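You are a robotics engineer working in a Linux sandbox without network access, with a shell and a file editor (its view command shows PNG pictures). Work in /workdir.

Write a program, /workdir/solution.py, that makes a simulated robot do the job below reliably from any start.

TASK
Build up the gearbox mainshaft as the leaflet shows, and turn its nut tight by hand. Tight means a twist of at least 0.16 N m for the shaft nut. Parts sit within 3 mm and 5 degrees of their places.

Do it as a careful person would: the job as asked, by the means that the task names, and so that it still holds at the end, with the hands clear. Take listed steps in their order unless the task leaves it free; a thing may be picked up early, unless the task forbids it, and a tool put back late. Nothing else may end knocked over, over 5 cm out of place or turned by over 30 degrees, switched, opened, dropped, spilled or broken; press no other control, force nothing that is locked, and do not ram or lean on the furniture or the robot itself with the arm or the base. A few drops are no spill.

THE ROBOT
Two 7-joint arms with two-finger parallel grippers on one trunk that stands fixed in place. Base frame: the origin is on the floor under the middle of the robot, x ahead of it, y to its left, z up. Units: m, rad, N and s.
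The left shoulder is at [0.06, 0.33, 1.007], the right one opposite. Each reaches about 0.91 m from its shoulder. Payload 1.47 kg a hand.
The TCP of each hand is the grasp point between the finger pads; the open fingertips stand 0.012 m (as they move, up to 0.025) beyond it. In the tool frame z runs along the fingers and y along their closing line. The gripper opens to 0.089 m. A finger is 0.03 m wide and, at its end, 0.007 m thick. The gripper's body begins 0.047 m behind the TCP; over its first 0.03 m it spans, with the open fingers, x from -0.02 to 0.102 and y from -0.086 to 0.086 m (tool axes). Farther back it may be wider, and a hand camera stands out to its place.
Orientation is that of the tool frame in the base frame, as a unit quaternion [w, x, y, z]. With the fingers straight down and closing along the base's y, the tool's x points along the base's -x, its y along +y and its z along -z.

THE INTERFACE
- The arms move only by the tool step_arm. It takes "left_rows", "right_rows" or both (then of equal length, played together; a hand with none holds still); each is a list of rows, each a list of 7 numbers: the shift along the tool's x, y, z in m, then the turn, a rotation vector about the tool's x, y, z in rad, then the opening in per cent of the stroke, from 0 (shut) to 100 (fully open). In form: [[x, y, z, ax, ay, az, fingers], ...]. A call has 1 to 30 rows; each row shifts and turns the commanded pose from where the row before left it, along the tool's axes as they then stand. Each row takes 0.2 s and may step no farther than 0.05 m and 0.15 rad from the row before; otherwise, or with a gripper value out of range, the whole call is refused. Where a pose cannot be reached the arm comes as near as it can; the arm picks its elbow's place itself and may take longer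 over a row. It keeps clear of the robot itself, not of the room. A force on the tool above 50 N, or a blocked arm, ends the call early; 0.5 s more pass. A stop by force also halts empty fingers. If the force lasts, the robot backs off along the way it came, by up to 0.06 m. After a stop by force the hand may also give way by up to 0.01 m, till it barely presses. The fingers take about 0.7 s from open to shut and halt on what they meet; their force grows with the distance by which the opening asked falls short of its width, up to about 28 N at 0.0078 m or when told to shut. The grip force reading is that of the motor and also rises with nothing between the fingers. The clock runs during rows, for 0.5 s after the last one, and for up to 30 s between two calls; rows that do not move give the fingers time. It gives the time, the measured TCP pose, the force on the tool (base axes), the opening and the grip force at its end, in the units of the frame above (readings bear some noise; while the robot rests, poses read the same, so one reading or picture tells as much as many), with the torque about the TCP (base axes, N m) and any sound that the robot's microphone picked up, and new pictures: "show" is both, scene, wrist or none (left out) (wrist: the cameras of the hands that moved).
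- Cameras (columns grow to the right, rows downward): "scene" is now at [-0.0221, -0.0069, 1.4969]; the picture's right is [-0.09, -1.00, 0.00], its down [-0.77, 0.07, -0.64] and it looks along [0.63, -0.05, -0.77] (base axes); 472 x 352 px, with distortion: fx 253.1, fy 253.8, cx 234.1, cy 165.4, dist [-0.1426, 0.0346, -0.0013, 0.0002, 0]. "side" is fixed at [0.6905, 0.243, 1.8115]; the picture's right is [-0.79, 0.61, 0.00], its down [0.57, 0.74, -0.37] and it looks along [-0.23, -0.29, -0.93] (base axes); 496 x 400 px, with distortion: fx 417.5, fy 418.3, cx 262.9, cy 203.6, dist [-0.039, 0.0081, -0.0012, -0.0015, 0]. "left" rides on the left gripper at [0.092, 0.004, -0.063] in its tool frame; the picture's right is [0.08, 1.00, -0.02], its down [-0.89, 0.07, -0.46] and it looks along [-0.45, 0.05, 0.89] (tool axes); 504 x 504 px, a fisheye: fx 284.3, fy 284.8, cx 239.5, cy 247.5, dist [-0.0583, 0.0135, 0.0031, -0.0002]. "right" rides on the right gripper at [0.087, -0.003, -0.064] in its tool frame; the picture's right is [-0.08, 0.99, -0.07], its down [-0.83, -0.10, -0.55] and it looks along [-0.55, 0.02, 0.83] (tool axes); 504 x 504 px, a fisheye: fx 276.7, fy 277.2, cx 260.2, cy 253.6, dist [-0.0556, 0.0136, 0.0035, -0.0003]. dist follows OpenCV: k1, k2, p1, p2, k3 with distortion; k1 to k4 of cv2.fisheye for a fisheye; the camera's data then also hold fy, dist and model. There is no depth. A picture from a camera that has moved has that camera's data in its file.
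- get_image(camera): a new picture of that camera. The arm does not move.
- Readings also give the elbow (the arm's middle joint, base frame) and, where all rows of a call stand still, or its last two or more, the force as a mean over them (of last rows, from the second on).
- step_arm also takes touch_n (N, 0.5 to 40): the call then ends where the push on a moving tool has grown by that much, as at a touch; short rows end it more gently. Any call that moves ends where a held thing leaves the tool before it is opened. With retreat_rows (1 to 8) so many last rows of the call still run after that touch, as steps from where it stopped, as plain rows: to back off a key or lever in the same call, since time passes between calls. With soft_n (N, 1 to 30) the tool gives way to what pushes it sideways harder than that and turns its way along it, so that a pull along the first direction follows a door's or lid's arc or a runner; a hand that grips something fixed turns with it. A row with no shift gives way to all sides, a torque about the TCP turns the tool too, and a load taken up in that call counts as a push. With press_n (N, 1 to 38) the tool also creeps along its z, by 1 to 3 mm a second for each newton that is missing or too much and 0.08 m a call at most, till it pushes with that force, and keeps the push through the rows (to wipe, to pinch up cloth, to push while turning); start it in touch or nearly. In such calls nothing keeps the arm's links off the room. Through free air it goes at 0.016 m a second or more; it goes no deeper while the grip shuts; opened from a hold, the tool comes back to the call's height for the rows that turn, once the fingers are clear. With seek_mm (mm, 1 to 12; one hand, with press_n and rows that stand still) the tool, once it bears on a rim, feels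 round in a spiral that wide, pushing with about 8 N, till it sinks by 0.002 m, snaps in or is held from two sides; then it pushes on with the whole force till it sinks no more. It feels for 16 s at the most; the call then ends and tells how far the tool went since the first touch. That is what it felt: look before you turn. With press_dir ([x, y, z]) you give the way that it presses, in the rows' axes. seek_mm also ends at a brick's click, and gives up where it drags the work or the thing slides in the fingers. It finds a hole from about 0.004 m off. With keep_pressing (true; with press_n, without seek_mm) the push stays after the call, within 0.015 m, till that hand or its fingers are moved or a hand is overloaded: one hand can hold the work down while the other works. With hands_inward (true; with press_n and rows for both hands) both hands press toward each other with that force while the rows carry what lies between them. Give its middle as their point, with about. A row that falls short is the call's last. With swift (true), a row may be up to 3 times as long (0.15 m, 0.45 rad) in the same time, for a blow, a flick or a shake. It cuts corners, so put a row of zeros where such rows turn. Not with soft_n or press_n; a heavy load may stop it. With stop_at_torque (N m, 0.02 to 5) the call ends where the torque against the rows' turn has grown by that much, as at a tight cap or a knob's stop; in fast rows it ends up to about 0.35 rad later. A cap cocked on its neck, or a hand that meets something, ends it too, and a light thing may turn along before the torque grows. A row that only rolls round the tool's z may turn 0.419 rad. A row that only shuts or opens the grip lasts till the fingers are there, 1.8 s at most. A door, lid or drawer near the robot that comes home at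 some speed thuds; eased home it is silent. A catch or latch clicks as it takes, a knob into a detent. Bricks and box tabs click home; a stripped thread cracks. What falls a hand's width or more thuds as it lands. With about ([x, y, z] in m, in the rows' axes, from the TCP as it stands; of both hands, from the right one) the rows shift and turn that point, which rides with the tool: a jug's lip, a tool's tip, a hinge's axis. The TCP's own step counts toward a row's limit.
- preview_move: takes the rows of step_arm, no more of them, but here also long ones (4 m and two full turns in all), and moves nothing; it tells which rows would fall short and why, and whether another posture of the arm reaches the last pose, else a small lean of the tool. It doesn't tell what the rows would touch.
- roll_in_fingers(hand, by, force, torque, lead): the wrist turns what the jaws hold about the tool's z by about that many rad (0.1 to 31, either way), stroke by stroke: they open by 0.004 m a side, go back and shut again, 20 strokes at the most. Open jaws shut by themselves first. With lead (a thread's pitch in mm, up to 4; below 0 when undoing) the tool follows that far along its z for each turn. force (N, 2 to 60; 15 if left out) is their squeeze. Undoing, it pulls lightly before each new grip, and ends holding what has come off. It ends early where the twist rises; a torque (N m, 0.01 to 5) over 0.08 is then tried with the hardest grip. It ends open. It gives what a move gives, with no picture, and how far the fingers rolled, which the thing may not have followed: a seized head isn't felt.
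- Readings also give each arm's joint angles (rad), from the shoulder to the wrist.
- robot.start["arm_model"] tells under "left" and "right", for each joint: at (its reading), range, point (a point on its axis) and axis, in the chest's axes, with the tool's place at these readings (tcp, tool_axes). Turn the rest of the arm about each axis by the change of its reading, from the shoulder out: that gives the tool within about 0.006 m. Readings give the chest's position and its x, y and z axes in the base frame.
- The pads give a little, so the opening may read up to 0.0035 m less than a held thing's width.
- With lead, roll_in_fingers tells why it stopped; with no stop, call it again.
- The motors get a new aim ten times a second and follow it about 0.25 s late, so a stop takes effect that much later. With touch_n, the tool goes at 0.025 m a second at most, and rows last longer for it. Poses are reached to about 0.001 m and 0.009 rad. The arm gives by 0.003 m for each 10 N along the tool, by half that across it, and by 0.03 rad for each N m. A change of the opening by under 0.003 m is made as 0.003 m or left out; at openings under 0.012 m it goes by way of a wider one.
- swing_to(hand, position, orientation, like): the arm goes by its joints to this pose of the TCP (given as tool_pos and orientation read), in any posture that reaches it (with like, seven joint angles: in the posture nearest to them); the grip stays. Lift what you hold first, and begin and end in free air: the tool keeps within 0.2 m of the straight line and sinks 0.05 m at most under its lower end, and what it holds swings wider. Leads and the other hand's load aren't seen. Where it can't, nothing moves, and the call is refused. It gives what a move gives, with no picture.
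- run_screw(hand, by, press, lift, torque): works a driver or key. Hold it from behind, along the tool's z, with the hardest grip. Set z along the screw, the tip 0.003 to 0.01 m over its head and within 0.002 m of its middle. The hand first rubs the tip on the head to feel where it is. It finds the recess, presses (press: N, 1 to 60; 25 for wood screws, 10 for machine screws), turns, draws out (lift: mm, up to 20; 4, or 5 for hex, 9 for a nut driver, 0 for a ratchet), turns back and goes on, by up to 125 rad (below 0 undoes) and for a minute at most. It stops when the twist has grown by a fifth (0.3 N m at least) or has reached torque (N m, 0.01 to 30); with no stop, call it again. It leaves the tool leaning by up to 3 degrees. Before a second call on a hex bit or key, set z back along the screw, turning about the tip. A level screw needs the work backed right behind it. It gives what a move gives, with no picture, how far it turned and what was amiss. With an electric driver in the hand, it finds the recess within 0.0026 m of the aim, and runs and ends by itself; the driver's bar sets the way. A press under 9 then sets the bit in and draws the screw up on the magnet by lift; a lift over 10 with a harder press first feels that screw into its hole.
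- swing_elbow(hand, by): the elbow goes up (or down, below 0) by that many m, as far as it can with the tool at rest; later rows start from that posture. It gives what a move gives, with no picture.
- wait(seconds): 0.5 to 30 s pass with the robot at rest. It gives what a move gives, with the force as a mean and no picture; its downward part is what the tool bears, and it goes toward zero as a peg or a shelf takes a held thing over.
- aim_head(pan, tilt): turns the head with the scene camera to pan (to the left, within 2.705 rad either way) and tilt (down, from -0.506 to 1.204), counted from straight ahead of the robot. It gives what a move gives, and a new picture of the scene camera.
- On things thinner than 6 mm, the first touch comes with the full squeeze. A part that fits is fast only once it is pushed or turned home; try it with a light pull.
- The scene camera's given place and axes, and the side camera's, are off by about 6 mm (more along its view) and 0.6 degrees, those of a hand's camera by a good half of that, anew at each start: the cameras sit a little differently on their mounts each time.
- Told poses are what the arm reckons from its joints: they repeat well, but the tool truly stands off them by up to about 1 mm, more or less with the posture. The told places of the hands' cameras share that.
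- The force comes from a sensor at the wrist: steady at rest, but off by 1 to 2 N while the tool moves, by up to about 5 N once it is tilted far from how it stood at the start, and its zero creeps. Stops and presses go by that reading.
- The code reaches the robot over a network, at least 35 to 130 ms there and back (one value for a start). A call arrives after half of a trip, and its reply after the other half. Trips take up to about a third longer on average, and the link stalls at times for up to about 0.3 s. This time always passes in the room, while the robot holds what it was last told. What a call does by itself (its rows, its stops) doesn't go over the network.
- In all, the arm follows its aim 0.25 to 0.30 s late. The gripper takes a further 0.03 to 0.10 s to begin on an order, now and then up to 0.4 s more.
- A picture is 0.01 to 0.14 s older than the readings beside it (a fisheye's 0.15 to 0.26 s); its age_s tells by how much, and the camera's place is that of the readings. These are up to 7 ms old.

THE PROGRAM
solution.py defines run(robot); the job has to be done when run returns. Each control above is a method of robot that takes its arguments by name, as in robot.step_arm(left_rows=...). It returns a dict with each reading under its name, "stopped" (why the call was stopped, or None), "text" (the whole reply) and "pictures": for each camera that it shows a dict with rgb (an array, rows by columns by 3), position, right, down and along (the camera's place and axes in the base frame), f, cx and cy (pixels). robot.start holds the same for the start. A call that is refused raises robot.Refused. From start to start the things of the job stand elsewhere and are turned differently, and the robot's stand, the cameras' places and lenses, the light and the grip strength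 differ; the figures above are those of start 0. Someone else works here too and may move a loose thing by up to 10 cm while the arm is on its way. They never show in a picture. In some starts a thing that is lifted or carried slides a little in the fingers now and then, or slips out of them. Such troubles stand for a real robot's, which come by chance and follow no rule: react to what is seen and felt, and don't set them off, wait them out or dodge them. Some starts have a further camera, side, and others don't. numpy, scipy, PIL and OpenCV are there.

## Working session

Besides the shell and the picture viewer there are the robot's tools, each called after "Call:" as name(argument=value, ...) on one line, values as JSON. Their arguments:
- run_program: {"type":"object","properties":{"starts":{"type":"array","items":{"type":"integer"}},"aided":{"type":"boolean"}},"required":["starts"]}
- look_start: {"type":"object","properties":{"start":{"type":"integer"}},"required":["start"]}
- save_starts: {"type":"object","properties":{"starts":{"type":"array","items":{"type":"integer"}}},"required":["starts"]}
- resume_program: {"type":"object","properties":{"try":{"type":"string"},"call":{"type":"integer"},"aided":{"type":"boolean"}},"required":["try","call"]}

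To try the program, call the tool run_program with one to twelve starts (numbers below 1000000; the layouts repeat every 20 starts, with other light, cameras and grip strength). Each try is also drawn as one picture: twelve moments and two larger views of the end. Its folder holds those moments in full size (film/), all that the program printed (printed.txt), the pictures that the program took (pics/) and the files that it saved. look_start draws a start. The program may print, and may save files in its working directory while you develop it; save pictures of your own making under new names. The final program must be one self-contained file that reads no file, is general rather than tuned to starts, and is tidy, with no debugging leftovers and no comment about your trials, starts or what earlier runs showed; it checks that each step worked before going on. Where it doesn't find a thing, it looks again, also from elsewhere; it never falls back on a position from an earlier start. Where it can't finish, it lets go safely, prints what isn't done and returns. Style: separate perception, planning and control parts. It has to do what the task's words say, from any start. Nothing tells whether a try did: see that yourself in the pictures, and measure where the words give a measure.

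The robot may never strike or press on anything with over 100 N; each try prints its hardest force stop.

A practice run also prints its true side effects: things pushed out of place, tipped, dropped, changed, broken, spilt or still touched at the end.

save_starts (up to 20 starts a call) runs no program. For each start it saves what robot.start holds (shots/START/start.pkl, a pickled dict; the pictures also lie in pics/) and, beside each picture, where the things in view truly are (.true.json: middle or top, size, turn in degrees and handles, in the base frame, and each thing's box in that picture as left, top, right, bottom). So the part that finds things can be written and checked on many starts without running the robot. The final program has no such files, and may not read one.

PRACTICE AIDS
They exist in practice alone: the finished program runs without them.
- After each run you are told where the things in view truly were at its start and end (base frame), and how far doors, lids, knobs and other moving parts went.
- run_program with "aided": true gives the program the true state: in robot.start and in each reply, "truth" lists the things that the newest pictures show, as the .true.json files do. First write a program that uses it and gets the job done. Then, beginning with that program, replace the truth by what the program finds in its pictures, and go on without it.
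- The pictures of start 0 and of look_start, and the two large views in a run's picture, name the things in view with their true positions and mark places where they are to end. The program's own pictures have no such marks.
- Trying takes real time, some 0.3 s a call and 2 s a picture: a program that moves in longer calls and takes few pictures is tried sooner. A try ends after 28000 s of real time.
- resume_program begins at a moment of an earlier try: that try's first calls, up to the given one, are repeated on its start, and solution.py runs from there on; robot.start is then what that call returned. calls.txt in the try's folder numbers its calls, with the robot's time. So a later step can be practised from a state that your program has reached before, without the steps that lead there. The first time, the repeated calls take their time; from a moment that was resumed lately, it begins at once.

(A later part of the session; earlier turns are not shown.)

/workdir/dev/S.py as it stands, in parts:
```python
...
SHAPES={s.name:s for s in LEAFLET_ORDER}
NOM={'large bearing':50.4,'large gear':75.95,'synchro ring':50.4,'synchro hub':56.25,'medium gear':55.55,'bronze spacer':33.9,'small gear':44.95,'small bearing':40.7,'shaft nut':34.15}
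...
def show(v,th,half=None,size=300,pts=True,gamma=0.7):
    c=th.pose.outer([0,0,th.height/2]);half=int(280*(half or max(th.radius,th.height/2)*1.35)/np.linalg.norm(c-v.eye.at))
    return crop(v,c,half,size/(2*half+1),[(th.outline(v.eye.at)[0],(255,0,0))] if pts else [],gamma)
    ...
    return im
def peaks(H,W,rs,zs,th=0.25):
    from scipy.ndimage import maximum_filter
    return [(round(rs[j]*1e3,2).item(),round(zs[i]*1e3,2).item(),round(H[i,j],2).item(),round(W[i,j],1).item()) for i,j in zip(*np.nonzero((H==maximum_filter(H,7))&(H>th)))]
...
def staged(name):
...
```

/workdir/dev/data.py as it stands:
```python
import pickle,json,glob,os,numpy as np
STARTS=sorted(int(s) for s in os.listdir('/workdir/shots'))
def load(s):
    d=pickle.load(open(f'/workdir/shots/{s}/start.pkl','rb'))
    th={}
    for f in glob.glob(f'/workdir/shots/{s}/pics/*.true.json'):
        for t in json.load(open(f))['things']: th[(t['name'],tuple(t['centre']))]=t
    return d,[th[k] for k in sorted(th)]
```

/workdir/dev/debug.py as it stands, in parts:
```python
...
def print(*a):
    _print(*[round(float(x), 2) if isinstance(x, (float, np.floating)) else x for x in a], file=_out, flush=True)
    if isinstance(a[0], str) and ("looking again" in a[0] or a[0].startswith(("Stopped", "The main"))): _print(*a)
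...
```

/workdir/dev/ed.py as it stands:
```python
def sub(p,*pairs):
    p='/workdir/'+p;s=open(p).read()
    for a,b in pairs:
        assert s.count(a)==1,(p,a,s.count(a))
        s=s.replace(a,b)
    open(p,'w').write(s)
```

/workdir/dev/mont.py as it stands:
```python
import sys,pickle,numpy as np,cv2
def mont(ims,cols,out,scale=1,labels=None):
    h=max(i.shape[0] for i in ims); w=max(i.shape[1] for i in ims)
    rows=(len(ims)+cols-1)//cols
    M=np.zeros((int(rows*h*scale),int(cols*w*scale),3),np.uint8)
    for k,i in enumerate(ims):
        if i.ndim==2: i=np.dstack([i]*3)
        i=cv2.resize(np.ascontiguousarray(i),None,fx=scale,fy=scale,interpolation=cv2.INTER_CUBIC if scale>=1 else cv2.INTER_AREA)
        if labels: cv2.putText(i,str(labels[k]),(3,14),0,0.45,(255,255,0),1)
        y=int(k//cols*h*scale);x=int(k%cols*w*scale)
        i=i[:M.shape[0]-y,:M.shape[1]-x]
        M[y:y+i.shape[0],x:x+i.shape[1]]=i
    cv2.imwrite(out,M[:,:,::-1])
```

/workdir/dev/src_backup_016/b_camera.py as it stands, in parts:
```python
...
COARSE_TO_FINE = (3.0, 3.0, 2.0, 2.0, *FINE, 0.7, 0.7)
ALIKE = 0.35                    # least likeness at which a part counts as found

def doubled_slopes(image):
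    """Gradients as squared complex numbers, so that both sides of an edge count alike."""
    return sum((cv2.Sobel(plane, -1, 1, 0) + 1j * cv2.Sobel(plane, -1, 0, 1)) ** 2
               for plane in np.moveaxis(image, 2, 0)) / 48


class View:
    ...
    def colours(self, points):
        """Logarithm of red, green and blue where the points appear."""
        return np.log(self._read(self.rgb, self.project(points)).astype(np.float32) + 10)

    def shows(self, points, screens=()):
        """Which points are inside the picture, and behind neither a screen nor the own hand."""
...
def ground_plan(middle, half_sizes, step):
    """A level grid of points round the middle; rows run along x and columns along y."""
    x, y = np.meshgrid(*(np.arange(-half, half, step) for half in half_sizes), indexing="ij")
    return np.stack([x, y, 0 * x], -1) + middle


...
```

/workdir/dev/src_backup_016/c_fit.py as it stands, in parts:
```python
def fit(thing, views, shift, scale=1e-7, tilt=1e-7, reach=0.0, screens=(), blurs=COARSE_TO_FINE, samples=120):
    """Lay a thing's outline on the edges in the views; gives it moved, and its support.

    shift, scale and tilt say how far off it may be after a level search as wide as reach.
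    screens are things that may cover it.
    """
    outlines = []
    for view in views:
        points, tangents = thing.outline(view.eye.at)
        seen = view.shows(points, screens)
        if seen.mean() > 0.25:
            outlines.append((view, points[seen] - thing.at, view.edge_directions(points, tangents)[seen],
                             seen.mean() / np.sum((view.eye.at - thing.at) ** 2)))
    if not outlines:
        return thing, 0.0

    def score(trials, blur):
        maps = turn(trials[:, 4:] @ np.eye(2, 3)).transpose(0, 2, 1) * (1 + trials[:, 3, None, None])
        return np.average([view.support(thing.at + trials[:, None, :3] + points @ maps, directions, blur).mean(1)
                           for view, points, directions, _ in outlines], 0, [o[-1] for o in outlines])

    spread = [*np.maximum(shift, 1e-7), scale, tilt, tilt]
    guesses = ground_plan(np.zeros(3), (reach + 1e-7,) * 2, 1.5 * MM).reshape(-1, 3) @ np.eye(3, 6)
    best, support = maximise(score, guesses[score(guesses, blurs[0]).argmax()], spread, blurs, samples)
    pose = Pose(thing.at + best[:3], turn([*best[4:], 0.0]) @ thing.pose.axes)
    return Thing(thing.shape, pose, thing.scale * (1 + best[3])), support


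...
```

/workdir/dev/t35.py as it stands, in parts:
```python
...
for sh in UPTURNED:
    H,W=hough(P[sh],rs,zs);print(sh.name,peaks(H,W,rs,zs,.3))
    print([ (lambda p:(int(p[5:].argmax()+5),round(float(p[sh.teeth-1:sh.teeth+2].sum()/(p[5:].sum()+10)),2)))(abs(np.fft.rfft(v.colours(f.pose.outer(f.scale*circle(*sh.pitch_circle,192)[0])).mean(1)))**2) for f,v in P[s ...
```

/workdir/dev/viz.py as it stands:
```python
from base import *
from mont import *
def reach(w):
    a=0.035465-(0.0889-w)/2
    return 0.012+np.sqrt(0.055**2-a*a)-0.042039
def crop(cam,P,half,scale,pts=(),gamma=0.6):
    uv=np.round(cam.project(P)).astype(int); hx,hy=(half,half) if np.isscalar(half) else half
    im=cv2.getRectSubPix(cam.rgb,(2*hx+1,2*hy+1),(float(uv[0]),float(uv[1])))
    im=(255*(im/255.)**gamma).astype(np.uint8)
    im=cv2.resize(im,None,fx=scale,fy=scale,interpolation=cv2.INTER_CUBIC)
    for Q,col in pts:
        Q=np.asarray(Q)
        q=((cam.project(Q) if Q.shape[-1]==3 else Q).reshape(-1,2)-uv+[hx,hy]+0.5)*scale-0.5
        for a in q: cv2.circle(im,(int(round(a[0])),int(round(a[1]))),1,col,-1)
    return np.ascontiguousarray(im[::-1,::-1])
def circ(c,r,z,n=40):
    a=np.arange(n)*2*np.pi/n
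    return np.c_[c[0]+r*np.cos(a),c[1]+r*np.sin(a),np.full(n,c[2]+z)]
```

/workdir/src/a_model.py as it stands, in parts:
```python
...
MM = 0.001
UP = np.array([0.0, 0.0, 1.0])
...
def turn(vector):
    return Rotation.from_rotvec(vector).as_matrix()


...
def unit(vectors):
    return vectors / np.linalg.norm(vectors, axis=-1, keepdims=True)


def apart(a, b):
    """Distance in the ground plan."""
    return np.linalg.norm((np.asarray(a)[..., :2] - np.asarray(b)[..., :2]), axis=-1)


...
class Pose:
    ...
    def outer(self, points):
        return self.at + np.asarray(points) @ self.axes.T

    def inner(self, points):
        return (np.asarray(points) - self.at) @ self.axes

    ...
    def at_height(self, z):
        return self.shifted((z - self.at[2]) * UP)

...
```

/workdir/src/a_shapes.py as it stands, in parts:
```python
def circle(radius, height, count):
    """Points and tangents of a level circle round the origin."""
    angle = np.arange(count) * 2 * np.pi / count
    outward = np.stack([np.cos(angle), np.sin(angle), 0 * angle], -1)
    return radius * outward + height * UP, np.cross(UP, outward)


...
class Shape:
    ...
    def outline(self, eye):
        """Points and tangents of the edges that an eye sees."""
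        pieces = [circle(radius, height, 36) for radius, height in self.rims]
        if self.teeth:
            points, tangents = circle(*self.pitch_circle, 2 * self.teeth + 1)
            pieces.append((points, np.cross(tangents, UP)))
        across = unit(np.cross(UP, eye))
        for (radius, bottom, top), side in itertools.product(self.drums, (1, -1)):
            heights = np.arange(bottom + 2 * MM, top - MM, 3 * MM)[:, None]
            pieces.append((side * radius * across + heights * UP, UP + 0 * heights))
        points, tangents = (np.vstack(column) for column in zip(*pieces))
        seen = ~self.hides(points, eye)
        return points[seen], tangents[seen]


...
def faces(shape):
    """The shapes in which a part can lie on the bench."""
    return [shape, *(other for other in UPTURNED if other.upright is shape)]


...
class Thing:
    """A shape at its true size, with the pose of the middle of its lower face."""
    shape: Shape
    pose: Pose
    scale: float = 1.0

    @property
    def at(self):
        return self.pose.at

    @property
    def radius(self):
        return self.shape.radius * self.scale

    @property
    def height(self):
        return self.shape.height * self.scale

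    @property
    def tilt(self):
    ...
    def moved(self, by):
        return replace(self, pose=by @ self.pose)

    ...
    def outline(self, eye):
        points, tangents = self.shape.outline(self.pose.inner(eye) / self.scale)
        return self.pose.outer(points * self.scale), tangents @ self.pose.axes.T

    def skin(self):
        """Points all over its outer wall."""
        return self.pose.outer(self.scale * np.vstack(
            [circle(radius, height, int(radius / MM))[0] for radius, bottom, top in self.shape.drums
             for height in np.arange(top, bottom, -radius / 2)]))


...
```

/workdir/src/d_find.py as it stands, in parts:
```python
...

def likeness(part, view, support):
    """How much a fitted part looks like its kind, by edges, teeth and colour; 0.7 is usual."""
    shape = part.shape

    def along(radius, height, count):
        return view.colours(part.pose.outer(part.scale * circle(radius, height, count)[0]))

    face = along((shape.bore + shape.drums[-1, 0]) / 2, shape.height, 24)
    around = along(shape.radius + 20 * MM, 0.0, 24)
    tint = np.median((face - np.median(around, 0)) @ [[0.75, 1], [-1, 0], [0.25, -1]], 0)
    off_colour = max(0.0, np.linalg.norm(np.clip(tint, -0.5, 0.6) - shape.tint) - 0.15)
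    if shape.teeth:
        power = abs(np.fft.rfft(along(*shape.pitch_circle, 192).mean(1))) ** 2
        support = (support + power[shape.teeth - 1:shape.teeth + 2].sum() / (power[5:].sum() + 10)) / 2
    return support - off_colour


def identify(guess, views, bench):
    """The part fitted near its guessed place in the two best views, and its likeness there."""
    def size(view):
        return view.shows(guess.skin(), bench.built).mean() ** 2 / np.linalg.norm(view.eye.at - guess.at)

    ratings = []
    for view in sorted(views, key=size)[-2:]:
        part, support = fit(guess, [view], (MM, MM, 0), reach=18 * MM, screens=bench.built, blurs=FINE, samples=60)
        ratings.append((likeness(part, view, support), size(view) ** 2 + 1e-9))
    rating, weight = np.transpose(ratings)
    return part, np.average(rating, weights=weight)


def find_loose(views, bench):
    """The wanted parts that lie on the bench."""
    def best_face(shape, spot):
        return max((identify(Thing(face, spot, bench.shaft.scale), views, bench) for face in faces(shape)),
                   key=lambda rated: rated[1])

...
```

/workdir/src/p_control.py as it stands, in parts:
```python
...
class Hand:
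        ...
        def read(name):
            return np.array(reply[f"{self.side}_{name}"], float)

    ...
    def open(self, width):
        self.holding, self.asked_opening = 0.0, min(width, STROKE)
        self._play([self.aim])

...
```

```bash
cd /workdir/dev && cat > t40.py <<'E'
from S import *
for n in (2,3,6,16,101,108,112,119):
    name='022_start%d'%n
    L,V,calls,b=staged(name);vs=[v for v in V if v.call>calls[0]]
    T={(t['name'],tuple(t['centre'])):t for v in vs for t in v.truth or [] if t['name'] in NOM}
    t0=time.time();found=find_loose(vs[:12],b);dt=time.time()-t0
    print(name,len(vs),len(found),'%.1fs'%dt)
    for t in T.values():
        c=np.array(t['centre']);f=min(found,key=lambda p:apart(p.at,c))
        if t['tilt']>0 or t['foot_top_z'][0]-b.height>.003 or apart(f.at,c)>.003 or f.shape.name!=t['name']:
            print('   ',t['name'],'tilt',t['tilt'],'foot %.0f'%((t['foot_top_z'][0]-b.height)*1e3),b.plate.inner(c)*1e3,'| near',f.shape.name,'%.0f'%(apart(f.at,c)*1e3), f.shape is not f.shape.upright)
print(t)
E
python t40.py
```

```text
022_start2 20 7 6.1s
    large bearing tilt 90 foot -4 [-109.73 -276.82   24.71] | near small gear 111 False
    large gear tilt 180 foot -0 [ -33.94 -120.28   12.71] | near large gear 1 True
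    medium gear tilt 16 foot -4 [-57.35  55.25  14.71] | near medium gear 2 False
    bronze spacer tilt 0 foot 12 [-103.44  -15.34   17.71] | near bronze spacer 3 False
    small bearing tilt 0 foot 1 [-95.63 -11.75   5.71] | near bronze spacer 9 False
    synchro ring tilt 0 foot -0 [-13.59 267.81   3.71] | near shaft nut 15 False
    shaft nut tilt 0 foot 8 [-26.21 276.34  14.71] | near shaft nut 2 False
022_start3 20 6 6.1s
    large gear tilt 90 foot -15 [ -23.8  -164.45   39.11] | near small bearing 125 False
    medium gear tilt 17 foot -5 [ 20.33 -71.3   16.11] | near synchro ring 139 False
    bronze spacer tilt 20 foot 0 [-153.04 -305.85   12.11] | near bronze spacer 2 False
    small gear tilt 90 foot -4 [-106.95   62.26   23.11] | near synchro ring 125 False
    small bearing tilt 15 foot -2 [-102.64 -262.9    11.11] | near small bearing 2 False
    shaft nut tilt 19 foot -2 [-16.94  68.73  12.11] | near synchro hub 59 False
022_start6 20 6 5.1s
    large bearing tilt 7 foot 19 [-130.92  100.66   30.75] | near large bearing 6 False
    synchro hub tilt 90 foot -10 [-19.11 131.46  28.75] | near large bearing 118 False
    bronze spacer tilt 25 foot -1 [-119.28  114.24   12.75] | near large bearing 23 False
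    small gear tilt 14 foot -0 [ 44.19 -68.87  12.75] | near small gear 2 False
    small bearing tilt 90 foot -7 [-81.45 216.11  20.75] | near large bearing 131 False
    synchro ring tilt 17 foot -1 [-157.36   60.88   11.75] | near synchro ring 1 False
    shaft nut tilt 0 foot 1 [-130.44   86.11    6.75] | near large bearing 9 False
022_start16 20 7 5.3s
    large gear tilt 90 foot -6 [-62.16 278.8   38.48] | near bronze spacer 52 False
    small gear tilt 0 foot 1 [-13.17 -80.9    8.48] | near shaft nut 70 False
    small bearing tilt 37 foot -1 [ 31.49 166.54  18.48] | near small bearing 4 False
    synchro ring tilt 7 foot 12 [-12.05 -89.84  18.48] | near shaft nut 71 False
    shaft nut tilt 17 foot 0 [ 48.11 -63.17  12.48] | near shaft nut 8 False
022_start101 20 6 5.5s
    synchro hub tilt 7 foot 4 [ 57.53 -84.12  19.73] | near synchro hub 4 False
    bronze spacer tilt 90 foot -0 [-106.52  -99.87   17.73] | near synchro hub 167 False
    small bearing tilt 0 foot -739 [-266.57  145.58 -733.27] | near large gear 226 False
    synchro ring tilt 0 foot 1 [ 59.44 -88.74   4.73] | near synchro hub 2 False
    synchro ring tilt 29 foot -4 [  77.38 -131.53   16.73] | near synchro hub 48 False
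022_start108 20 6 5.7s
    large gear tilt 0 foot 21 [-90.07 -84.46  33.95] | near synchro hub 166 False
    synchro hub tilt 12 foot 8 [ 62.67 -35.57  24.95] | near synchro hub 6 False
    medium gear tilt 0 foot 1 [-105.59  -99.53   10.95] | near bronze spacer 185 False
    small gear tilt 90 foot -1 [ -38.26 -252.16   22.95] | near small bearing 131 False
    synchro ring tilt 12 foot -0 [ 61.93 -20.06   8.95] | near synchro hub 15 False
022_start112 20 8 5.7s
022_start119 20 6 5.9s
    large gear tilt 9 foot -1 [ 56.79 -66.52  18.81] | near small bearing 120 False
    medium gear tilt 0 foot -0 [  30.36 -279.46   10.81] | near small gear 16 False
    bronze spacer tilt 28 foot -3 [  0.77 208.27  13.81] | near bronze spacer 6 False
    small gear tilt 0 foot 22 [  32.3  -296.44   28.81] | near small gear 2 False
    small bearing tilt 19 foot -0 [47.82 54.26 12.81] | near small bearing 5 False
    synchro ring tilt 90 foot -10 [ -56.96 -154.56   25.81] | near large bearing 126 False
    synchro ring tilt 90 foot -5 [-118.32  251.45   25.81] | near shaft nut 111 False
{'name': 'shaft nut', 'centre': [0.465, 0.207, 0.746], 'size': [0.035, 0.035, 0.013], 'yaw': 113.0, 'tilt': 0, 'foot_top_z': [0.74, 0.752]}
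```

```bash
cd /workdir/dev && cat > t41.py <<'E'
from S import *
ims=[]
for n in (2,3,6,119):
    name='022_start%d'%n
    L,V,calls,b=staged(name);vs=[v for v in V if v.call>calls[0]]
    step=2*MM
    grid = b.plate.outer(ground_plan([-0.03, 0.0, 15 * MM], (0.2, 0.45), step))
    total,weights,col=0.,1e-6,0
    for view in vs:
        weight = view.shows(grid, b.built) / np.linalg.norm(grid - view.eye.at, axis=-1) ** 6
        weight = cv2.erode(weight, np.ones((5, 5)))
        slopes = doubled_slopes(view.colours(grid))
        total, weights = total + weight * abs(slopes) / (abs(slopes) + 0.15 ** 2), weights + weight
        col=col+weight[...,None]*view.colours(grid)
    busy=total/weights
    a=np.clip(np.exp(col/weights[...,None])-10,0,255).astype(np.uint8)[::-1,::-1]
    c=cv2.applyColorMap(np.clip(cv2.GaussianBlur(busy,(0,0),5)*500,0,255).astype(np.uint8),cv2.COLORMAP_INFERNO)[::-1,::-1,::-1]
    ims.append(np.hstack([a,c]))
cv2.imwrite('o.png',cv2.resize(np.vstack(ims),None,fx=1.5,fy=1.5)[...,::-1])
E
python t41.py
```

```text
(no output)
```

View /workdir/dev/o.png

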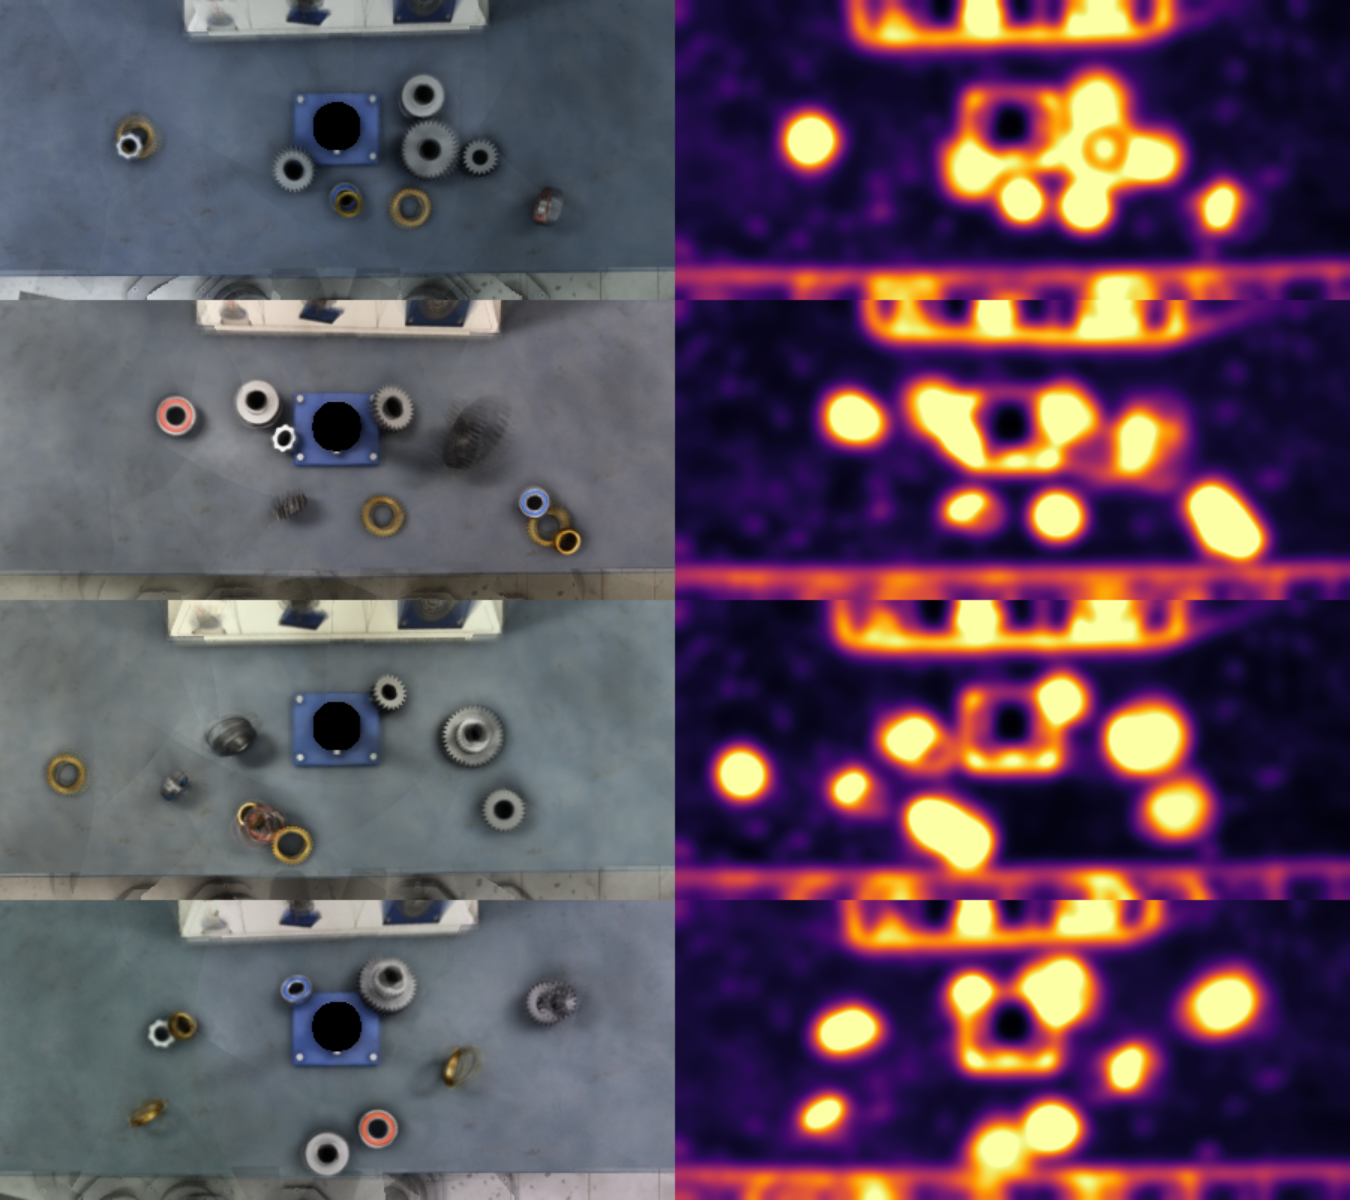

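```bash
cd /workdir/dev && cp -r ../src src_backup_022 && cat > e5.py <<'E'
from ed import sub
s=open('/workdir/src/d_find.py').read()
old=s[:s.index('def likeness')]
sub('src/d_find.py',(old,'''def edge_plan(views, bench):
    """A ground plan of the bench, with the doubled direction and the strength of the edges on it."""
    grid = bench.plate.outer(ground_plan([0.02, 0.0, 13 * MM], (0.27, 0.58), CELL))
    direction, strength, weights = 0.0, 0.0, 1e-6
    for view in views:
        weight = view.shows(grid, bench.built) / np.linalg.norm(grid - view.eye.at, axis=-1) ** 6
        weight = cv2.erode(weight, np.ones((5, 5)))
        slopes = doubled_slopes(view.colours(grid))
        slopes = weight * slopes / (abs(slopes) + 0.15 ** 2)
        direction, strength, weights = direction + slopes, strength + abs(slopes), weights + weight
    return grid, direction / weights, strength / weights


def peaks(grid, values, least, bench):
    """Places on the open bench where the values of a ground plan peak."""
    tops = grid[(values == cv2.dilate(values, np.ones((15, 15)))) & (values > least)]
    return [Pose(top).at_height(bench.height).at for top in tops
            if apart(top, bench.leaflet).min() > 10 * MM and apart(top, bench.shaft.at) > 35 * MM]


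def round_spots(views, bench):
    """Places on the bench that edges run round, as they do round a part's bore."""
    grid, direction, _ = edge_plan(views, bench)
    around = ground_plan(CELL * np.array([0.5, 0.5, 0]), (11.5 * CELL,) * 2, CELL) @ [1j, 1, 0]
    kernel = np.exp(2j * np.angle(around)) * (abs(abs(around) - 14 * MM) < 7 * MM)
    roundness = sum(cv2.filter2D(part(direction), -1, part(kernel)) for part in (np.real, np.imag))
    return peaks(grid, cv2.GaussianBlur(roundness, (0, 0), 1.0) / np.count_nonzero(kernel), 0.19, bench)


def busy_spots(views, bench):
    """Places on the bench with many edges of any direction."""
    grid, _, strength = edge_plan(views, bench)
    return peaks(grid, cv2.GaussianBlur(strength, (0, 0), 6.0), 0.38, bench)


def best_views(part, views, bench, count):
    """The views that show a part largest, the best last, each with a measure of that."""
    sizes = [view.shows(part.skin(), bench.built).mean() ** 2 / np.linalg.norm(view.eye.at - part.at) for view in views]
    return [(views[i], sizes[i]) for i in np.argsort(sizes)[-count:]]


'''),
('''    def size(view):
        return view.shows(guess.skin(), bench.built).mean() ** 2 / np.linalg.norm(view.eye.at - guess.at)

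    ratings = []
    for view in sorted(views, key=size)[-2:]:
''','''    ratings = []
    for view, size in best_views(guess, views, bench, 2):
'''),('size(view) ** 2','size ** 2'),('Thing(face, spot, bench','Thing(face, Pose(spot), bench'))
sub('src/b_camera.py',('ALIKE = 0.35 ','CELL = 2 * MM                   # the grain of a ground plan of the whole bench\nALIKE = 0.35 '))
sub('src/c_fit.py',('(reach + 1e-7,) * 2, 1.5 * MM)','(reach + 1e-7,) * 2, 1.15 * MM * blurs[0])'))
sub('src/a_shapes.py',('''    @property
    def tilt(self):''','''    @property
    def middle(self):
        return self.pose.outer(self.height / 2 * UP)

    @property
    def tilt(self):'''))
E
python e5.py; cat > t42.py <<'E'
from S import *
import sys
RESTS=((0.0,1,(0,6,12,18,24)),(0.3,7,(0,8)),(0.65,10,(0,)),(np.pi/2,18,(0,)))
def rests(shape,spot,scale):
    for face,(tilt,turns,rises) in itertools.product(faces(shape),RESTS):
        for heading,rise in itertools.product(np.arange(turns)*2*np.pi/turns,rises):
            part=Thing(face,Pose(np.zeros(3),turn(heading*UP)@turn([0,tilt,0])),scale)
            yield part.moved(Pose(spot-[*part.middle[:2],part.lowest-rise*MM]))
def fallen(views,bench,shape,spot):
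    near=[v for v,_ in best_views(Thing(shape,Pose(spot)),views,bench,4)]
    rough=sorted((fit(g,near,(MM,MM,0),reach=18*MM,screens=bench.built,blurs=(2.0,),samples=16) for g in rests(shape,spot,bench.shaft.scale)),key=lambda f:f[1])[-4:]
    part,support=max((fit(g,near,np.full(3,2*MM),tilt=0.12,screens=bench.built) for g,_ in rough),key=lambda f:f[1])
    return part,support,[(likeness(part,v,support),unit(part.pose.inner(v.eye.at))[2]) for v in near]
if __name__=='__main__':
  for n in map(int,sys.argv[1:]):
    name='022_start%d'%n
    L,V,calls,b=staged(name);vs=[v for v in V if v.call>calls[0]]
    T={(t['name'],tuple(t['centre'])):t for v in vs for t in v.truth or [] if t['name'] in NOM}
    spots=busy_spots(vs,b);print(name,len(spots))
    for t in T.values():
        c=np.array(t['centre'])
        if 0<t['tilt']<180 or t['foot_top_z'][0]-b.height>.003:
            s=min(spots,key=lambda s:apart(s,c));t0=time.time()
            p,sup,l=fallen(vs,b,SHAPES[t['name']],s)
            print('  %-14s tilt %3d/%3d spot %2.0f err %4.1f sup %.2f'%(t['name'],t['tilt'],np.degrees(p.tilt),apart(s,c)*1e3,np.linalg.norm(p.middle-c)*1e3,sup),*np.array(l).T,'U' if p.shape is not p.shape.upright else '','%.1fs'%(time.time()-t0))
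E
python t42.py 2 3 6 16 > a.txt & python t42.py 101 108 119 > b.txt; wait; cat a.txt b.txt
```

```text
Traceback (most recent call last):
  File "/workdir/dev/t42.py", line 19, in <module>
    spots=busy_spots(vs,b);print(name,len(spots))
  File "/workdir/src/d_find.py", line 33, in busy_spots
    return peaks(grid, cv2.GaussianBlur(strength, (0, 0), 6.0), 0.38, bench)
  File "/workdir/dev/S.py", line 66, in peaks
    return [(round(rs[j]*1e3,2).item(),round(zs[i]*1e3,2).item(),round(H[i,j],2).item(),round(W[i,j],1).item()) for i,j in zip(*np.nonzero((H==maximum_filter(H,7))&(H>th)))]
                                                                                                                    ^^^
ValueError: too many values to unpack (expected 2)
Traceback (most recent call last):
  File "/workdir/dev/t42.py", line 19, in <module>
    spots=busy_spots(vs,b);print(name,len(spots))
  File "/workdir/src/d_find.py", line 33, in busy_spots
    return peaks(grid, cv2.GaussianBlur(strength, (0, 0), 6.0), 0.38, bench)
  File "/workdir/dev/S.py", line 66, in peaks
    return [(round(rs[j]*1e3,2).item(),round(zs[i]*1e3,2).item(),round(H[i,j],2).item(),round(W[i,j],1).item()) for i,j in zip(*np.nonzero((H==maximum_filter(H,7))&(H>th)))]
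                                                                                                                    ^^^
ValueError: too many values to unpack (expected 2)
```

```bash
cd /workdir/dev && sed -i 's/def peaks(H/def hpeaks(H/' S.py && sed -i 's/,peaks(H/,hpeaks(H/' t35.py && export OMP_NUM_THREADS=1 OPENBLAS_NUM_THREADS=1; cd /workdir/dev; python t42.py 2 3 6 16 > a.txt & python t42.py 101 108 119 > b.txt; wait; cat a.txt b.txt
```

```text
022_start2 13
  large bearing  tilt  90/ 85 spot  1 err  5.5 sup 0.29 [-0.27 -0.06 -0.03 -0.3 ] [ 0.06 -0.31 -0.28  0.2 ]  1.3s
  medium gear    tilt  16/ 12 spot  2 err  0.6 sup 0.44 [0.52 0.45 0.67 0.64] [0.86 0.95 0.99 0.94]  2.2s
  bronze spacer  tilt   0/  3 spot  6 err  1.0 sup 0.62 [0.62 0.62 0.62 0.62] [0.94 0.91 0.95 0.97]  1.0s
  shaft nut      tilt   0/  2 spot  8 err  1.0 sup 0.44 [0.66 0.58 0.68 0.68] [0.84 0.86 0.92 0.98]  1.1s
022_start3 14
  large gear     tilt  90/ 94 spot 10 err  6.8 sup 0.24 [0.12 0.12 0.12 0.12] [ 0.31 -0.66 -0.64 -0.37]  2.3s
  medium gear    tilt  17/ 17 spot 19 err  0.6 sup 0.49 [0.69 0.69 0.69 0.65] [0.96 0.88 0.71 0.72]  2.0s
  bronze spacer  tilt  20/ 18 spot  8 err  2.0 sup 0.67 [0.67 0.67 0.67 0.67] [0.58 0.72 0.75 0.96]  1.0s
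  small gear     tilt  90/101 spot  1 err 16.5 sup 0.22 [0.13 0.15 0.13 0.15] [ 0.11  0.   -0.46 -0.12]  1.0s
  small bearing  tilt  15/ 13 spot  9 err  1.9 sup 0.67 [0.67 0.67 0.67 0.67] [0.93 0.89 0.92 0.88]  1.1s
  shaft nut      tilt  19/ 20 spot  5 err  1.3 sup 0.48 [0.66 0.56 0.54 0.53] [0.94 0.87 0.73 0.75]  0.9s
022_start6 16
  large bearing  tilt   7/  5 spot  1 err  0.4 sup 0.75 [0.75 0.75 0.73 0.75] [0.93 0.9  0.95 0.97]  1.4s
  synchro hub    tilt  90/136 spot  4 err  8.5 sup 0.43 [0.43 0.43 0.43 0.43] [-0.83 -0.98 -0.98 -0.88]  1.5s
  bronze spacer  tilt  25/  6 spot 18 err 25.8 sup 0.57 [0.36 0.19 0.45 0.42] [0.94 0.89 0.94 0.96]  0.9s
  small gear     tilt  14/ 24 spot 12 err  1.8 sup 0.43 [0.26 0.51 0.38 0.27] [0.57 0.88 0.76 0.58]  1.0s
  small bearing  tilt  90/ 89 spot  1 err  0.9 sup 0.53 [0.53 0.2  0.02 0.02] [ 0.59  0.11 -0.31 -0.22]  1.1s
  synchro ring   tilt  17/ 16 spot 48 err 53.7 sup 0.57 [0.36 0.44 0.18 0.24] [0.76 0.96 0.95 0.92]  0.8s
022_start16 14
  large gear     tilt  90/ 90 spot  6 err 16.3 sup 0.14 [-0.02  0.07  0.07  0.07] [ 0.24 -0.48 -0.38  0.07] U 2.3s
  small bearing  tilt  37/ 39 spot  5 err  2.7 sup 0.53 [0.53 0.53 0.53 0.53] [0.55 0.56 0.64 0.79]  1.3s
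  synchro ring   tilt   7/  2 spot 19 err  3.9 sup 0.53 [0.53 0.53 0.25 0.32] [1.   0.96 0.87 0.86]  0.9s
  shaft nut      tilt  17/ 20 spot  3 err  6.0 sup 0.32 [0.48 0.53 0.56 0.52] [0.82 0.56 0.71 0.55]  0.8s
022_start101 15
  synchro hub    tilt   7/  6 spot 27 err  3.5 sup 0.52 [0.52 0.52 0.52 0.52] [0.82 0.7  0.93 0.71]  1.7s
  bronze spacer  tilt  90/ 88 spot  2 err  1.4 sup 0.39 [0.12 0.36 0.39 0.39] [ 0.31  0.3  -0.18 -0.45]  1.0s
  synchro ring   tilt  29/ 29 spot  6 err  3.0 sup 0.50 [0.36 0.25 0.5  0.5 ] [0.28 0.31 0.47 0.65]  0.8s
022_start108 13
  large gear     tilt   0/  0 spot  3 err  0.9 sup 0.47 [0.67 0.66 0.65 0.68] [0.84 0.93 0.94 0.97]  2.6s
  synchro hub    tilt  12/ 12 spot 17 err  1.7 sup 0.67 [0.67 0.67 0.67 0.67] [0.8  0.6  0.73 0.85]  1.5s
  small gear     tilt  90/ 88 spot  0 err 15.6 sup 0.22 [0.03 0.11 0.12 0.11] [-0.03 -0.05 -0.39 -0.2 ]  1.0s
  synchro ring   tilt  12/  7 spot 20 err 24.6 sup 0.37 [0.17 0.11 0.28 0.33] [0.66 0.8  0.89 0.77]  0.8s
022_start119 18
  large gear     tilt   9/ 12 spot  1 err  1.6 sup 0.29 [0.34 0.44 0.34 0.45] [0.77 0.74 0.77 0.89]  2.5s
  bronze spacer  tilt  28/ 30 spot 11 err  0.8 sup 0.54 [0.54 0.54 0.54 0.54] [0.59 0.49 0.65 0.77]  1.0s
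  small gear     tilt   0/  5 spot  8 err  0.7 sup 0.40 [0.41 0.53 0.58 0.64] [0.71 0.81 0.91 0.98]  1.1s
  small bearing  tilt  19/ 17 spot  0 err  1.3 sup 0.60 [0.6 0.6 0.6 0.6] [0.66 0.92 0.79 0.63]  1.3s
  synchro ring   tilt  90/ 79 spot  3 err  6.3 sup 0.30 [0.3 0.3 0.3 0.3] [-0.15 -0.07  0.31  0.35]  0.8s
  synchro ring   tilt  90/101 spot  3 err  4.5 sup 0.27 [0.27 0.27 0.27 0.27] [ 0.47 -0.16 -0.53 -0.32]  0.8s
```

```bash
cd /workdir/dev && cat > e6.py <<'E'
from ed import sub
sub('src/a_shapes.py',('''        pieces = [circle(radius, height, 36) for radius, height in self.rims]
        if self.teeth:
            points, tangents = circle(*self.pitch_circle, 2 * self.teeth + 1)
            pieces.append((points, np.cross(tangents, UP)))
''','''        if eye[2] < self.height / 2:
            other_face, mirror = faces(self.upright)[-1 if self is self.upright else 0], 1 - 2 * UP
            points, tangents = other_face.outline(self.height * UP + eye * mirror)
            return self.height * UP + points * mirror, tangents * mirror
        pieces = [circle(radius, height, 36) for radius, height in self.rims]
        if self.teeth and unit(eye)[2] > 0.45:
            points, tangents = circle(*self.pitch_circle, 2 * self.teeth + 1)
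            pieces.append((points, np.cross(tangents, UP)))
        elif self.teeth:
            for height in self.pitch_circle[1] - np.array([2, 6.5, 11]) * MM:
                points, _ = circle(self.radius - 0.5 * MM, height, 2 * self.teeth + 1)
                pieces.append((points, UP + 0 * points))
'''))
E
python e6.py; cat > t43.py <<'E'
from t42 import *
ims=[]
for n in (2,3,6,16,101,108,119):
    name='022_start%d'%n
    L,V,calls,b=staged(name);vs=[v for v in V if v.call>calls[0]]
    T={(t['name'],tuple(t['centre'])):t for v in vs for t in v.truth or [] if t['name'] in NOM}
    spots=busy_spots(vs,b)
    for t in T.values():
        c=np.array(t['centre'])
        if t['tilt']==90:
            s=min(spots,key=lambda s:apart(s,c));t0=time.time()
            p,sup,l=fallen(vs,b,SHAPES[t['name']],s)
            print('  %-14s tilt %3d/%3d spot %2.0f err %4.1f sup %.2f'%(t['name'],t['tilt'],np.degrees(p.tilt),apart(s,c)*1e3,np.linalg.norm(p.middle-c)*1e3,sup),*np.array(l).T,'U' if p.shape is not p.shape.upright else '','%.1fs'%(time.time()-t0))
            ims+=[cv2.resize(show(v,p,size=190,half=p.radius*1.7),(190,190)) for v,_ in best_views(Thing(p.shape.upright,Pose(s)),vs,b,4)]
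while len(ims)%8: ims.append(ims[0]*0)
cv2.imwrite('o.png',np.vstack([np.hstack(ims[i:i+8]) for i in range(0,len(ims),8)])[...,::-1])
E
python t43.py
```

```text
  large bearing  tilt  90/ 86 spot  1 err  4.6 sup 0.27 [-0.14 -0.04 -0.05 -0.12] [ 0.05 -0.32 -0.28  0.19]  1.4s
  large gear     tilt  90/ 93 spot 10 err  1.0 sup 0.22 [0.12 0.11 0.11 0.15] [-0.23  0.46  0.44  0.28] U 2.6s
  small gear     tilt  90/ 86 spot  1 err  3.0 sup 0.41 [0.24 0.22 0.24 0.23] [ 0.08  0.28 -0.05  0.1 ]  1.1s
  synchro hub    tilt  90/107 spot  4 err  5.5 sup 0.32 [0.32 0.32 0.32 0.32] [-0.48 -0.77 -0.77 -0.55]  1.6s
  small bearing  tilt  90/ 87 spot  1 err  1.1 sup 0.43 [0.08 0.05 0.43 0.43] [-0.53 -0.03  0.39  0.3 ]  1.3s
  large gear     tilt  90/ 89 spot  6 err  6.0 sup 0.18 [0.1  0.1  0.1  0.09] [ 0.26 -0.46 -0.36  0.08]  2.7s
  bronze spacer  tilt  90/ 90 spot  2 err  0.8 sup 0.40 [0.4 0.4 0.4 0.4] [-0.26 -0.24  0.24  0.5 ]  1.0s
  small gear     tilt  90/ 89 spot  0 err  1.8 sup 0.34 [0.2  0.24 0.19 0.23] [ 0.44  0.4  -0.02 -0.3 ]  1.1s
  synchro ring   tilt  90/ 93 spot  3 err  7.8 sup 0.25 [0.25 0.25 0.12 0.19] [-0.39 -0.32  0.06  0.1 ]  1.0s
  synchro ring   tilt  90/ 84 spot  3 err  3.8 sup 0.27 [ 0.27 -0.12 -0.01 -0.05] [-0.54  0.1   0.47  0.26]  1.0s
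```

View /workdir/dev/o.png

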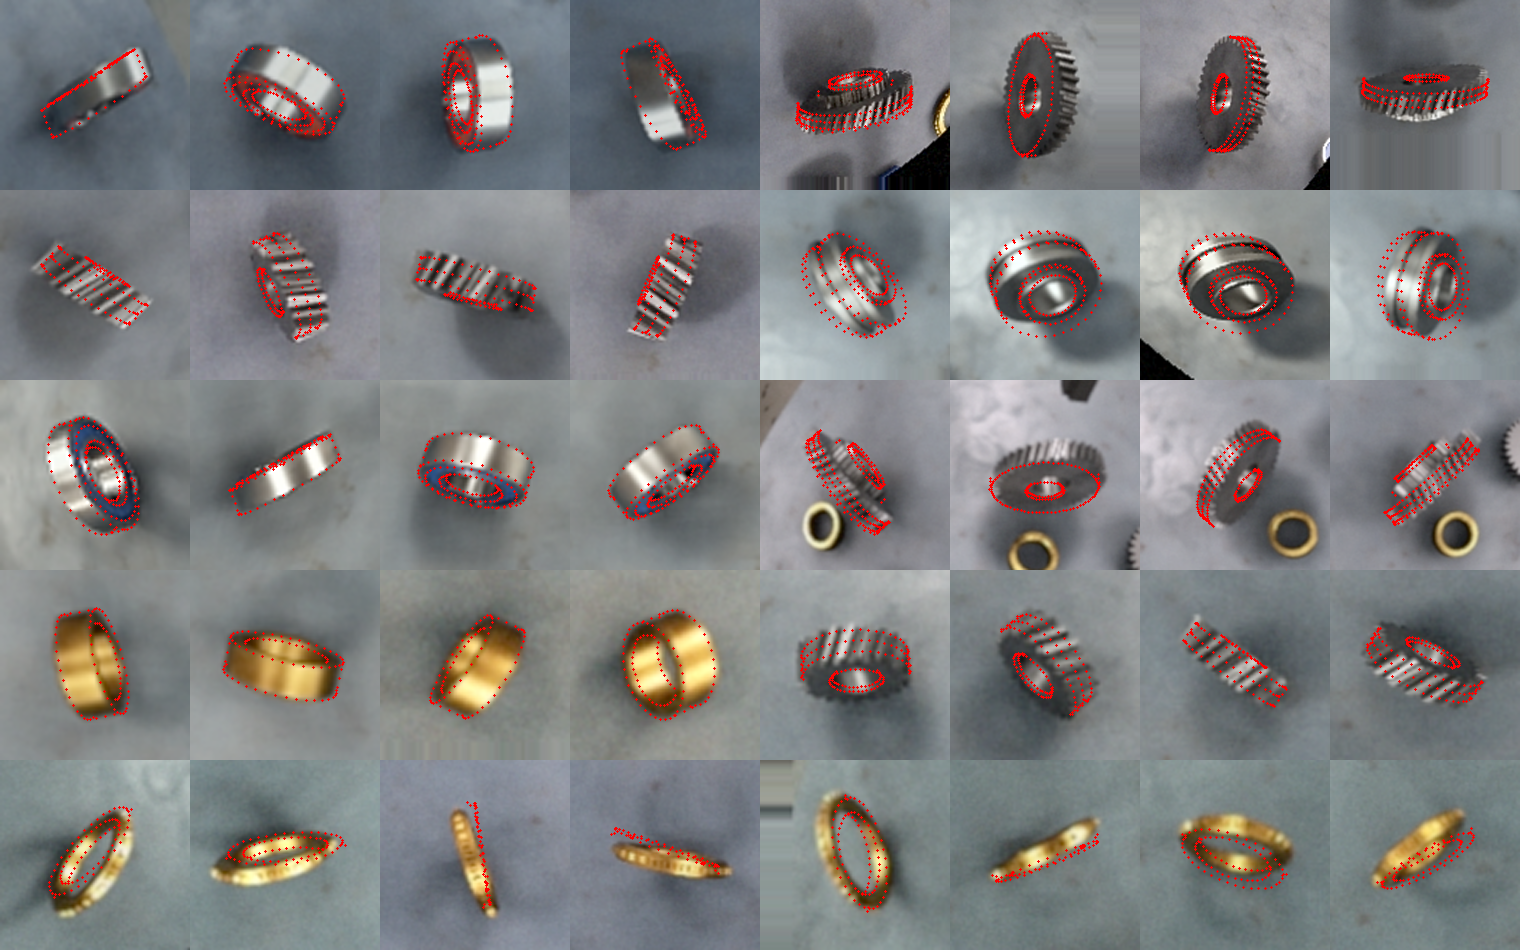

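```bash
cd /workdir/dev && cat > e7.py <<'E'
from ed import sub
sub('src/c_fit.py',('turn(trials[:, 4:] @ np.eye(2, 3))','turn(trials[:, 4:] @ hinges)'),
('turn([*best[4:], 0.0]) @ thing','turn(best[4:] @ hinges) @ thing'),
('''    outlines = []
    for view in views:
        points, tangents = thing''','''    outlines, hinges = [], thing.pose.axes.T[:2]
    for view in views:
        points, tangents = thing'''))
E
python e7.py; cat > t44.py <<'E'
from t42 import *
for n in map(int,sys.argv[1:]):
    name='022_start%d'%n
    L,V,calls,b=staged(name);vs=[v for v in V if v.call>calls[0]]
    T=list({(t['name'],tuple(t['centre'])):t for v in vs for t in v.truth or [] if t['name'] in NOM}.values())
    spots=round_spots(vs,b);spots+=[s for s in busy_spots(vs,b) if apart(s,spots).min()>.012];print(name,len(spots))
    for t in T:
        c=np.array(t['centre'])
        if 0<t['tilt']<180 or t['foot_top_z'][0]-b.height>.003:
            R={'true':[], 'part':[], 'else':[]}
            for s in spots:
                p,sup,l=fallen(vs,b,SHAPES[t['name']],s);l=np.array(l)
                k='true' if np.linalg.norm(p.middle-c)<.01 else 'part' if min(apart(p.middle,u['centre'])-u['size'][0]/2 for u in T)<0 else 'else'
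                R[k].append((sup,l[:,0].max(),np.degrees(p.tilt),(p.lowest-b.height)*1e3,*(b.plate.inner(p.middle)[:2]*1e3)))
            print('  %-14s %3d'%(t['name'],t['tilt']),*['| %s %.2f %.2f t%3d z%3d (%4d %4d)'%(k,*max(r,default=(0,)*6)) for k,r in R.items()],flush=True)
E
export OMP_NUM_THREADS=1 OPENBLAS_NUM_THREADS=1; python t44.py 2 3 6 > a.txt & python t44.py 16 101 108 119 > b.txt; wait; cat a.txt b.txt
```

```text
022_start2 16
  large bearing   90 | true 0.44 0.21 t 89 z  0 (-108 -277) | part 0.44 0.21 t 27 z-11 ( -99  -12) | else 0.37 -0.40 t 95 z-28 (-204 -143)
  medium gear     16 | true 0.47 0.68 t 13 z  2 ( -56   55) | part 0.35 0.18 t  8 z  0 ( -33 -119) | else 0.22 0.15 t 78 z-12 (  -3  -73)
  bronze spacer    0 | true 0.62 0.62 t  5 z  9 (-102  -15) | part 0.59 0.46 t 15 z 11 (  39 -114) | else 0.33 -0.31 t 94 z-16 (-202 -144)
  shaft nut        0 | true 0.44 0.68 t  2 z  6 ( -26  276) | part 0.34 0.34 t 36 z 10 (  38 -111) | else 0.24 0.39 t 81 z-31 (-208  171)
022_start3 17
  large gear      90 | true 0.32 0.27 t 89 z  0 ( -22 -165) | part 0.31 0.15 t 20 z-12 (-152 -304) | else 0.20 0.10 t 90 z -7 ( 156  -40)
  medium gear     17 | true 0.49 0.69 t 17 z  1 (  19  -71) | part 0.32 0.17 t 85 z-20 (  31  105) | else 0.23 0.11 t 79 z  8 ( 136  -41)
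  bronze spacer   20 | true 0.66 0.66 t 17 z  0 (-152 -307) | part 0.69 0.18 t  8 z  4 (-102 -263) | else 0.34 -0.38 t 95 z-24 (-202 -148)
  small gear      90 | true 0.41 0.25 t 93 z -2 (-105   61) | part 0.35 0.18 t 21 z -2 ( -16   67) | else 0.27 0.01 t 84 z -8 ( -31   -2)
  small bearing   15 | true 0.68 0.68 t  8 z  1 (-101 -264) | part 0.50 -0.05 t  3 z -1 (  14  214) | else 0.38 -0.03 t 83 z-30 (-204 -142)
  shaft nut       19 | true 0.48 0.61 t 20 z  0 ( -16   67) | part 0.44 0.18 t 11 z  5 (-101 -263) | else 0.27 -0.16 t 87 z-12 (-203 -138)
022_start6 19
  large bearing    7 | true 0.75 0.75 t  6 z 20 (-130  100) | part 0.45 0.29 t 13 z-12 ( -63  360) | else 0.42 0.06 t103 z -5 ( -44  -12)
  synchro hub     90 | true 0.42 0.42 t 89 z -1 ( -18  132) | part 0.45 0.45 t  5 z-20 ( -61  362) | else 0.28 0.04 t 71 z -9 ( -41  -24)
  bronze spacer   25 | true 0.00 0.00 t  0 z  0 (   0    0) | part 0.57 0.43 t  8 z 23 (-131  100) | else 0.37 0.12 t 78 z -7 ( -44  -21)
  small gear      14 | true 0.43 0.65 t 16 z  0 (  43  -68) | part 0.35 0.20 t 63 z -2 (-142   98) | else 0.27 0.13 t 40 z-24 ( -42   49)
  small bearing   90 | true 0.43 0.43 t 87 z  0 ( -81  215) | part 0.50 -0.07 t  6 z 21 (-131  100) | else 0.40 0.28 t101 z-11 ( -43  -17)
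  synchro ring    17 | true 0.62 0.62 t 17 z  0 (-157   60) | part 0.73 0.73 t  0 z  0 ( -63  360) | else 0.46 0.21 t 77 z -7 ( -48   -4)
022_start16 16
  large gear      90 | true 0.00 0.00 t  0 z  0 (   0    0) | part 0.28 0.14 t 81 z-51 ( -93 -363) | else 0.17 0.09 t 73 z  0 (-260 -107)
  small bearing   37 | true 0.54 0.54 t 38 z -1 (  31  167) | part 0.52 0.05 t  0 z  3 ( -90 -363) | else 0.34 0.26 t 97 z-10 ( -44   33)
  synchro ring     7 | true 0.53 0.53 t  2 z 10 ( -11  -91) | part 0.62 0.62 t  1 z  0 (-153   16) | else 0.44 0.01 t 93 z  5 (-198  166)
  shaft nut       17 | true 0.32 0.55 t 20 z -3 (  50  -64) | part 0.33 0.20 t 25 z  6 (  32  166) | else 0.25 0.23 t101 z-11 ( -42   39)
022_start101 16
  synchro hub      7 | true 0.53 0.53 t  7 z  2 (  58  -85) | part 0.53 0.53 t  1 z-13 (  97   15) | else 0.27 0.27 t108 z-12 ( -41   25)
  bronze spacer   90 | true 0.39 0.39 t 91 z  1 (-107  -99) | part 0.49 0.39 t 12 z  0 (  97   15) | else 0.36 0.27 t 85 z-21 (-206  140)
  synchro ring    29 | true 0.50 0.50 t 28 z -2 (  79 -132) | part 0.56 0.45 t  3 z  5 (  97   16) | else 0.41 -0.24 t 82 z -6 ( -50   -4)
022_start108 15
  large gear       0 | true 0.48 0.68 t  0 z 20 ( -89  -84) | part 0.39 -0.06 t  2 z-15 ( -75   83) | else 0.20 0.10 t110 z-31 (-236   12)
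  synchro hub     12 | true 0.67 0.67 t 12 z  8 (  62  -35) | part 0.52 0.07 t 12 z-16 (-146 -326) | else 0.25 0.23 t 87 z -1 (-210  137)
  small gear      90 | true 0.33 0.24 t 90 z  0 ( -38 -251) | part 0.36 0.18 t103 z-16 (-143 -316) | else 0.27 -0.04 t 92 z -2 ( -29    0)
  synchro ring    12 | true 0.00 0.00 t  0 z  0 (   0    0) | part 0.66 0.66 t  2 z -1 (  27 -413) | else 0.40 -0.02 t 91 z  2 (-200  165)
022_start119 20
  large gear       9 | true 0.30 0.54 t  9 z  2 (  55  -67) | part 0.32 -0.27 t 10 z-13 (  48   52) | else 0.19 0.10 t101 z-20 (-234   46)
  bronze spacer   28 | true 0.55 0.55 t 29 z  0 (   0  207) | part 0.53 0.07 t 14 z  7 (  49   53) | else 0.33 -0.00 t 79 z -5 ( -45   22)
  small gear       0 | true 0.40 0.64 t  5 z 19 (  31 -296) | part 0.30 0.18 t  3 z 17 (  56  -68) | else 0.24 -0.00 t 41 z-14 ( -43   47)
  small bearing   19 | true 0.60 0.60 t 17 z  1 (  48   53) | part 0.46 -0.18 t  3 z  0 (-136  -54) | else 0.40 -0.01 t 82 z-22 (-205  204)
  synchro ring    90 | true 0.43 0.43 t 89 z -2 ( -55 -155) | part 0.55 0.23 t 15 z -4 (-135  -56) | else 0.42 0.33 t 95 z-15 ( -48  -30)
  synchro ring    90 | true 0.43 0.43 t 89 z  0 (-118  251) | part 0.55 0.23 t 15 z -4 (-135  -56) | else 0.42 0.33 t 95 z-15 ( -48  -30)
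```

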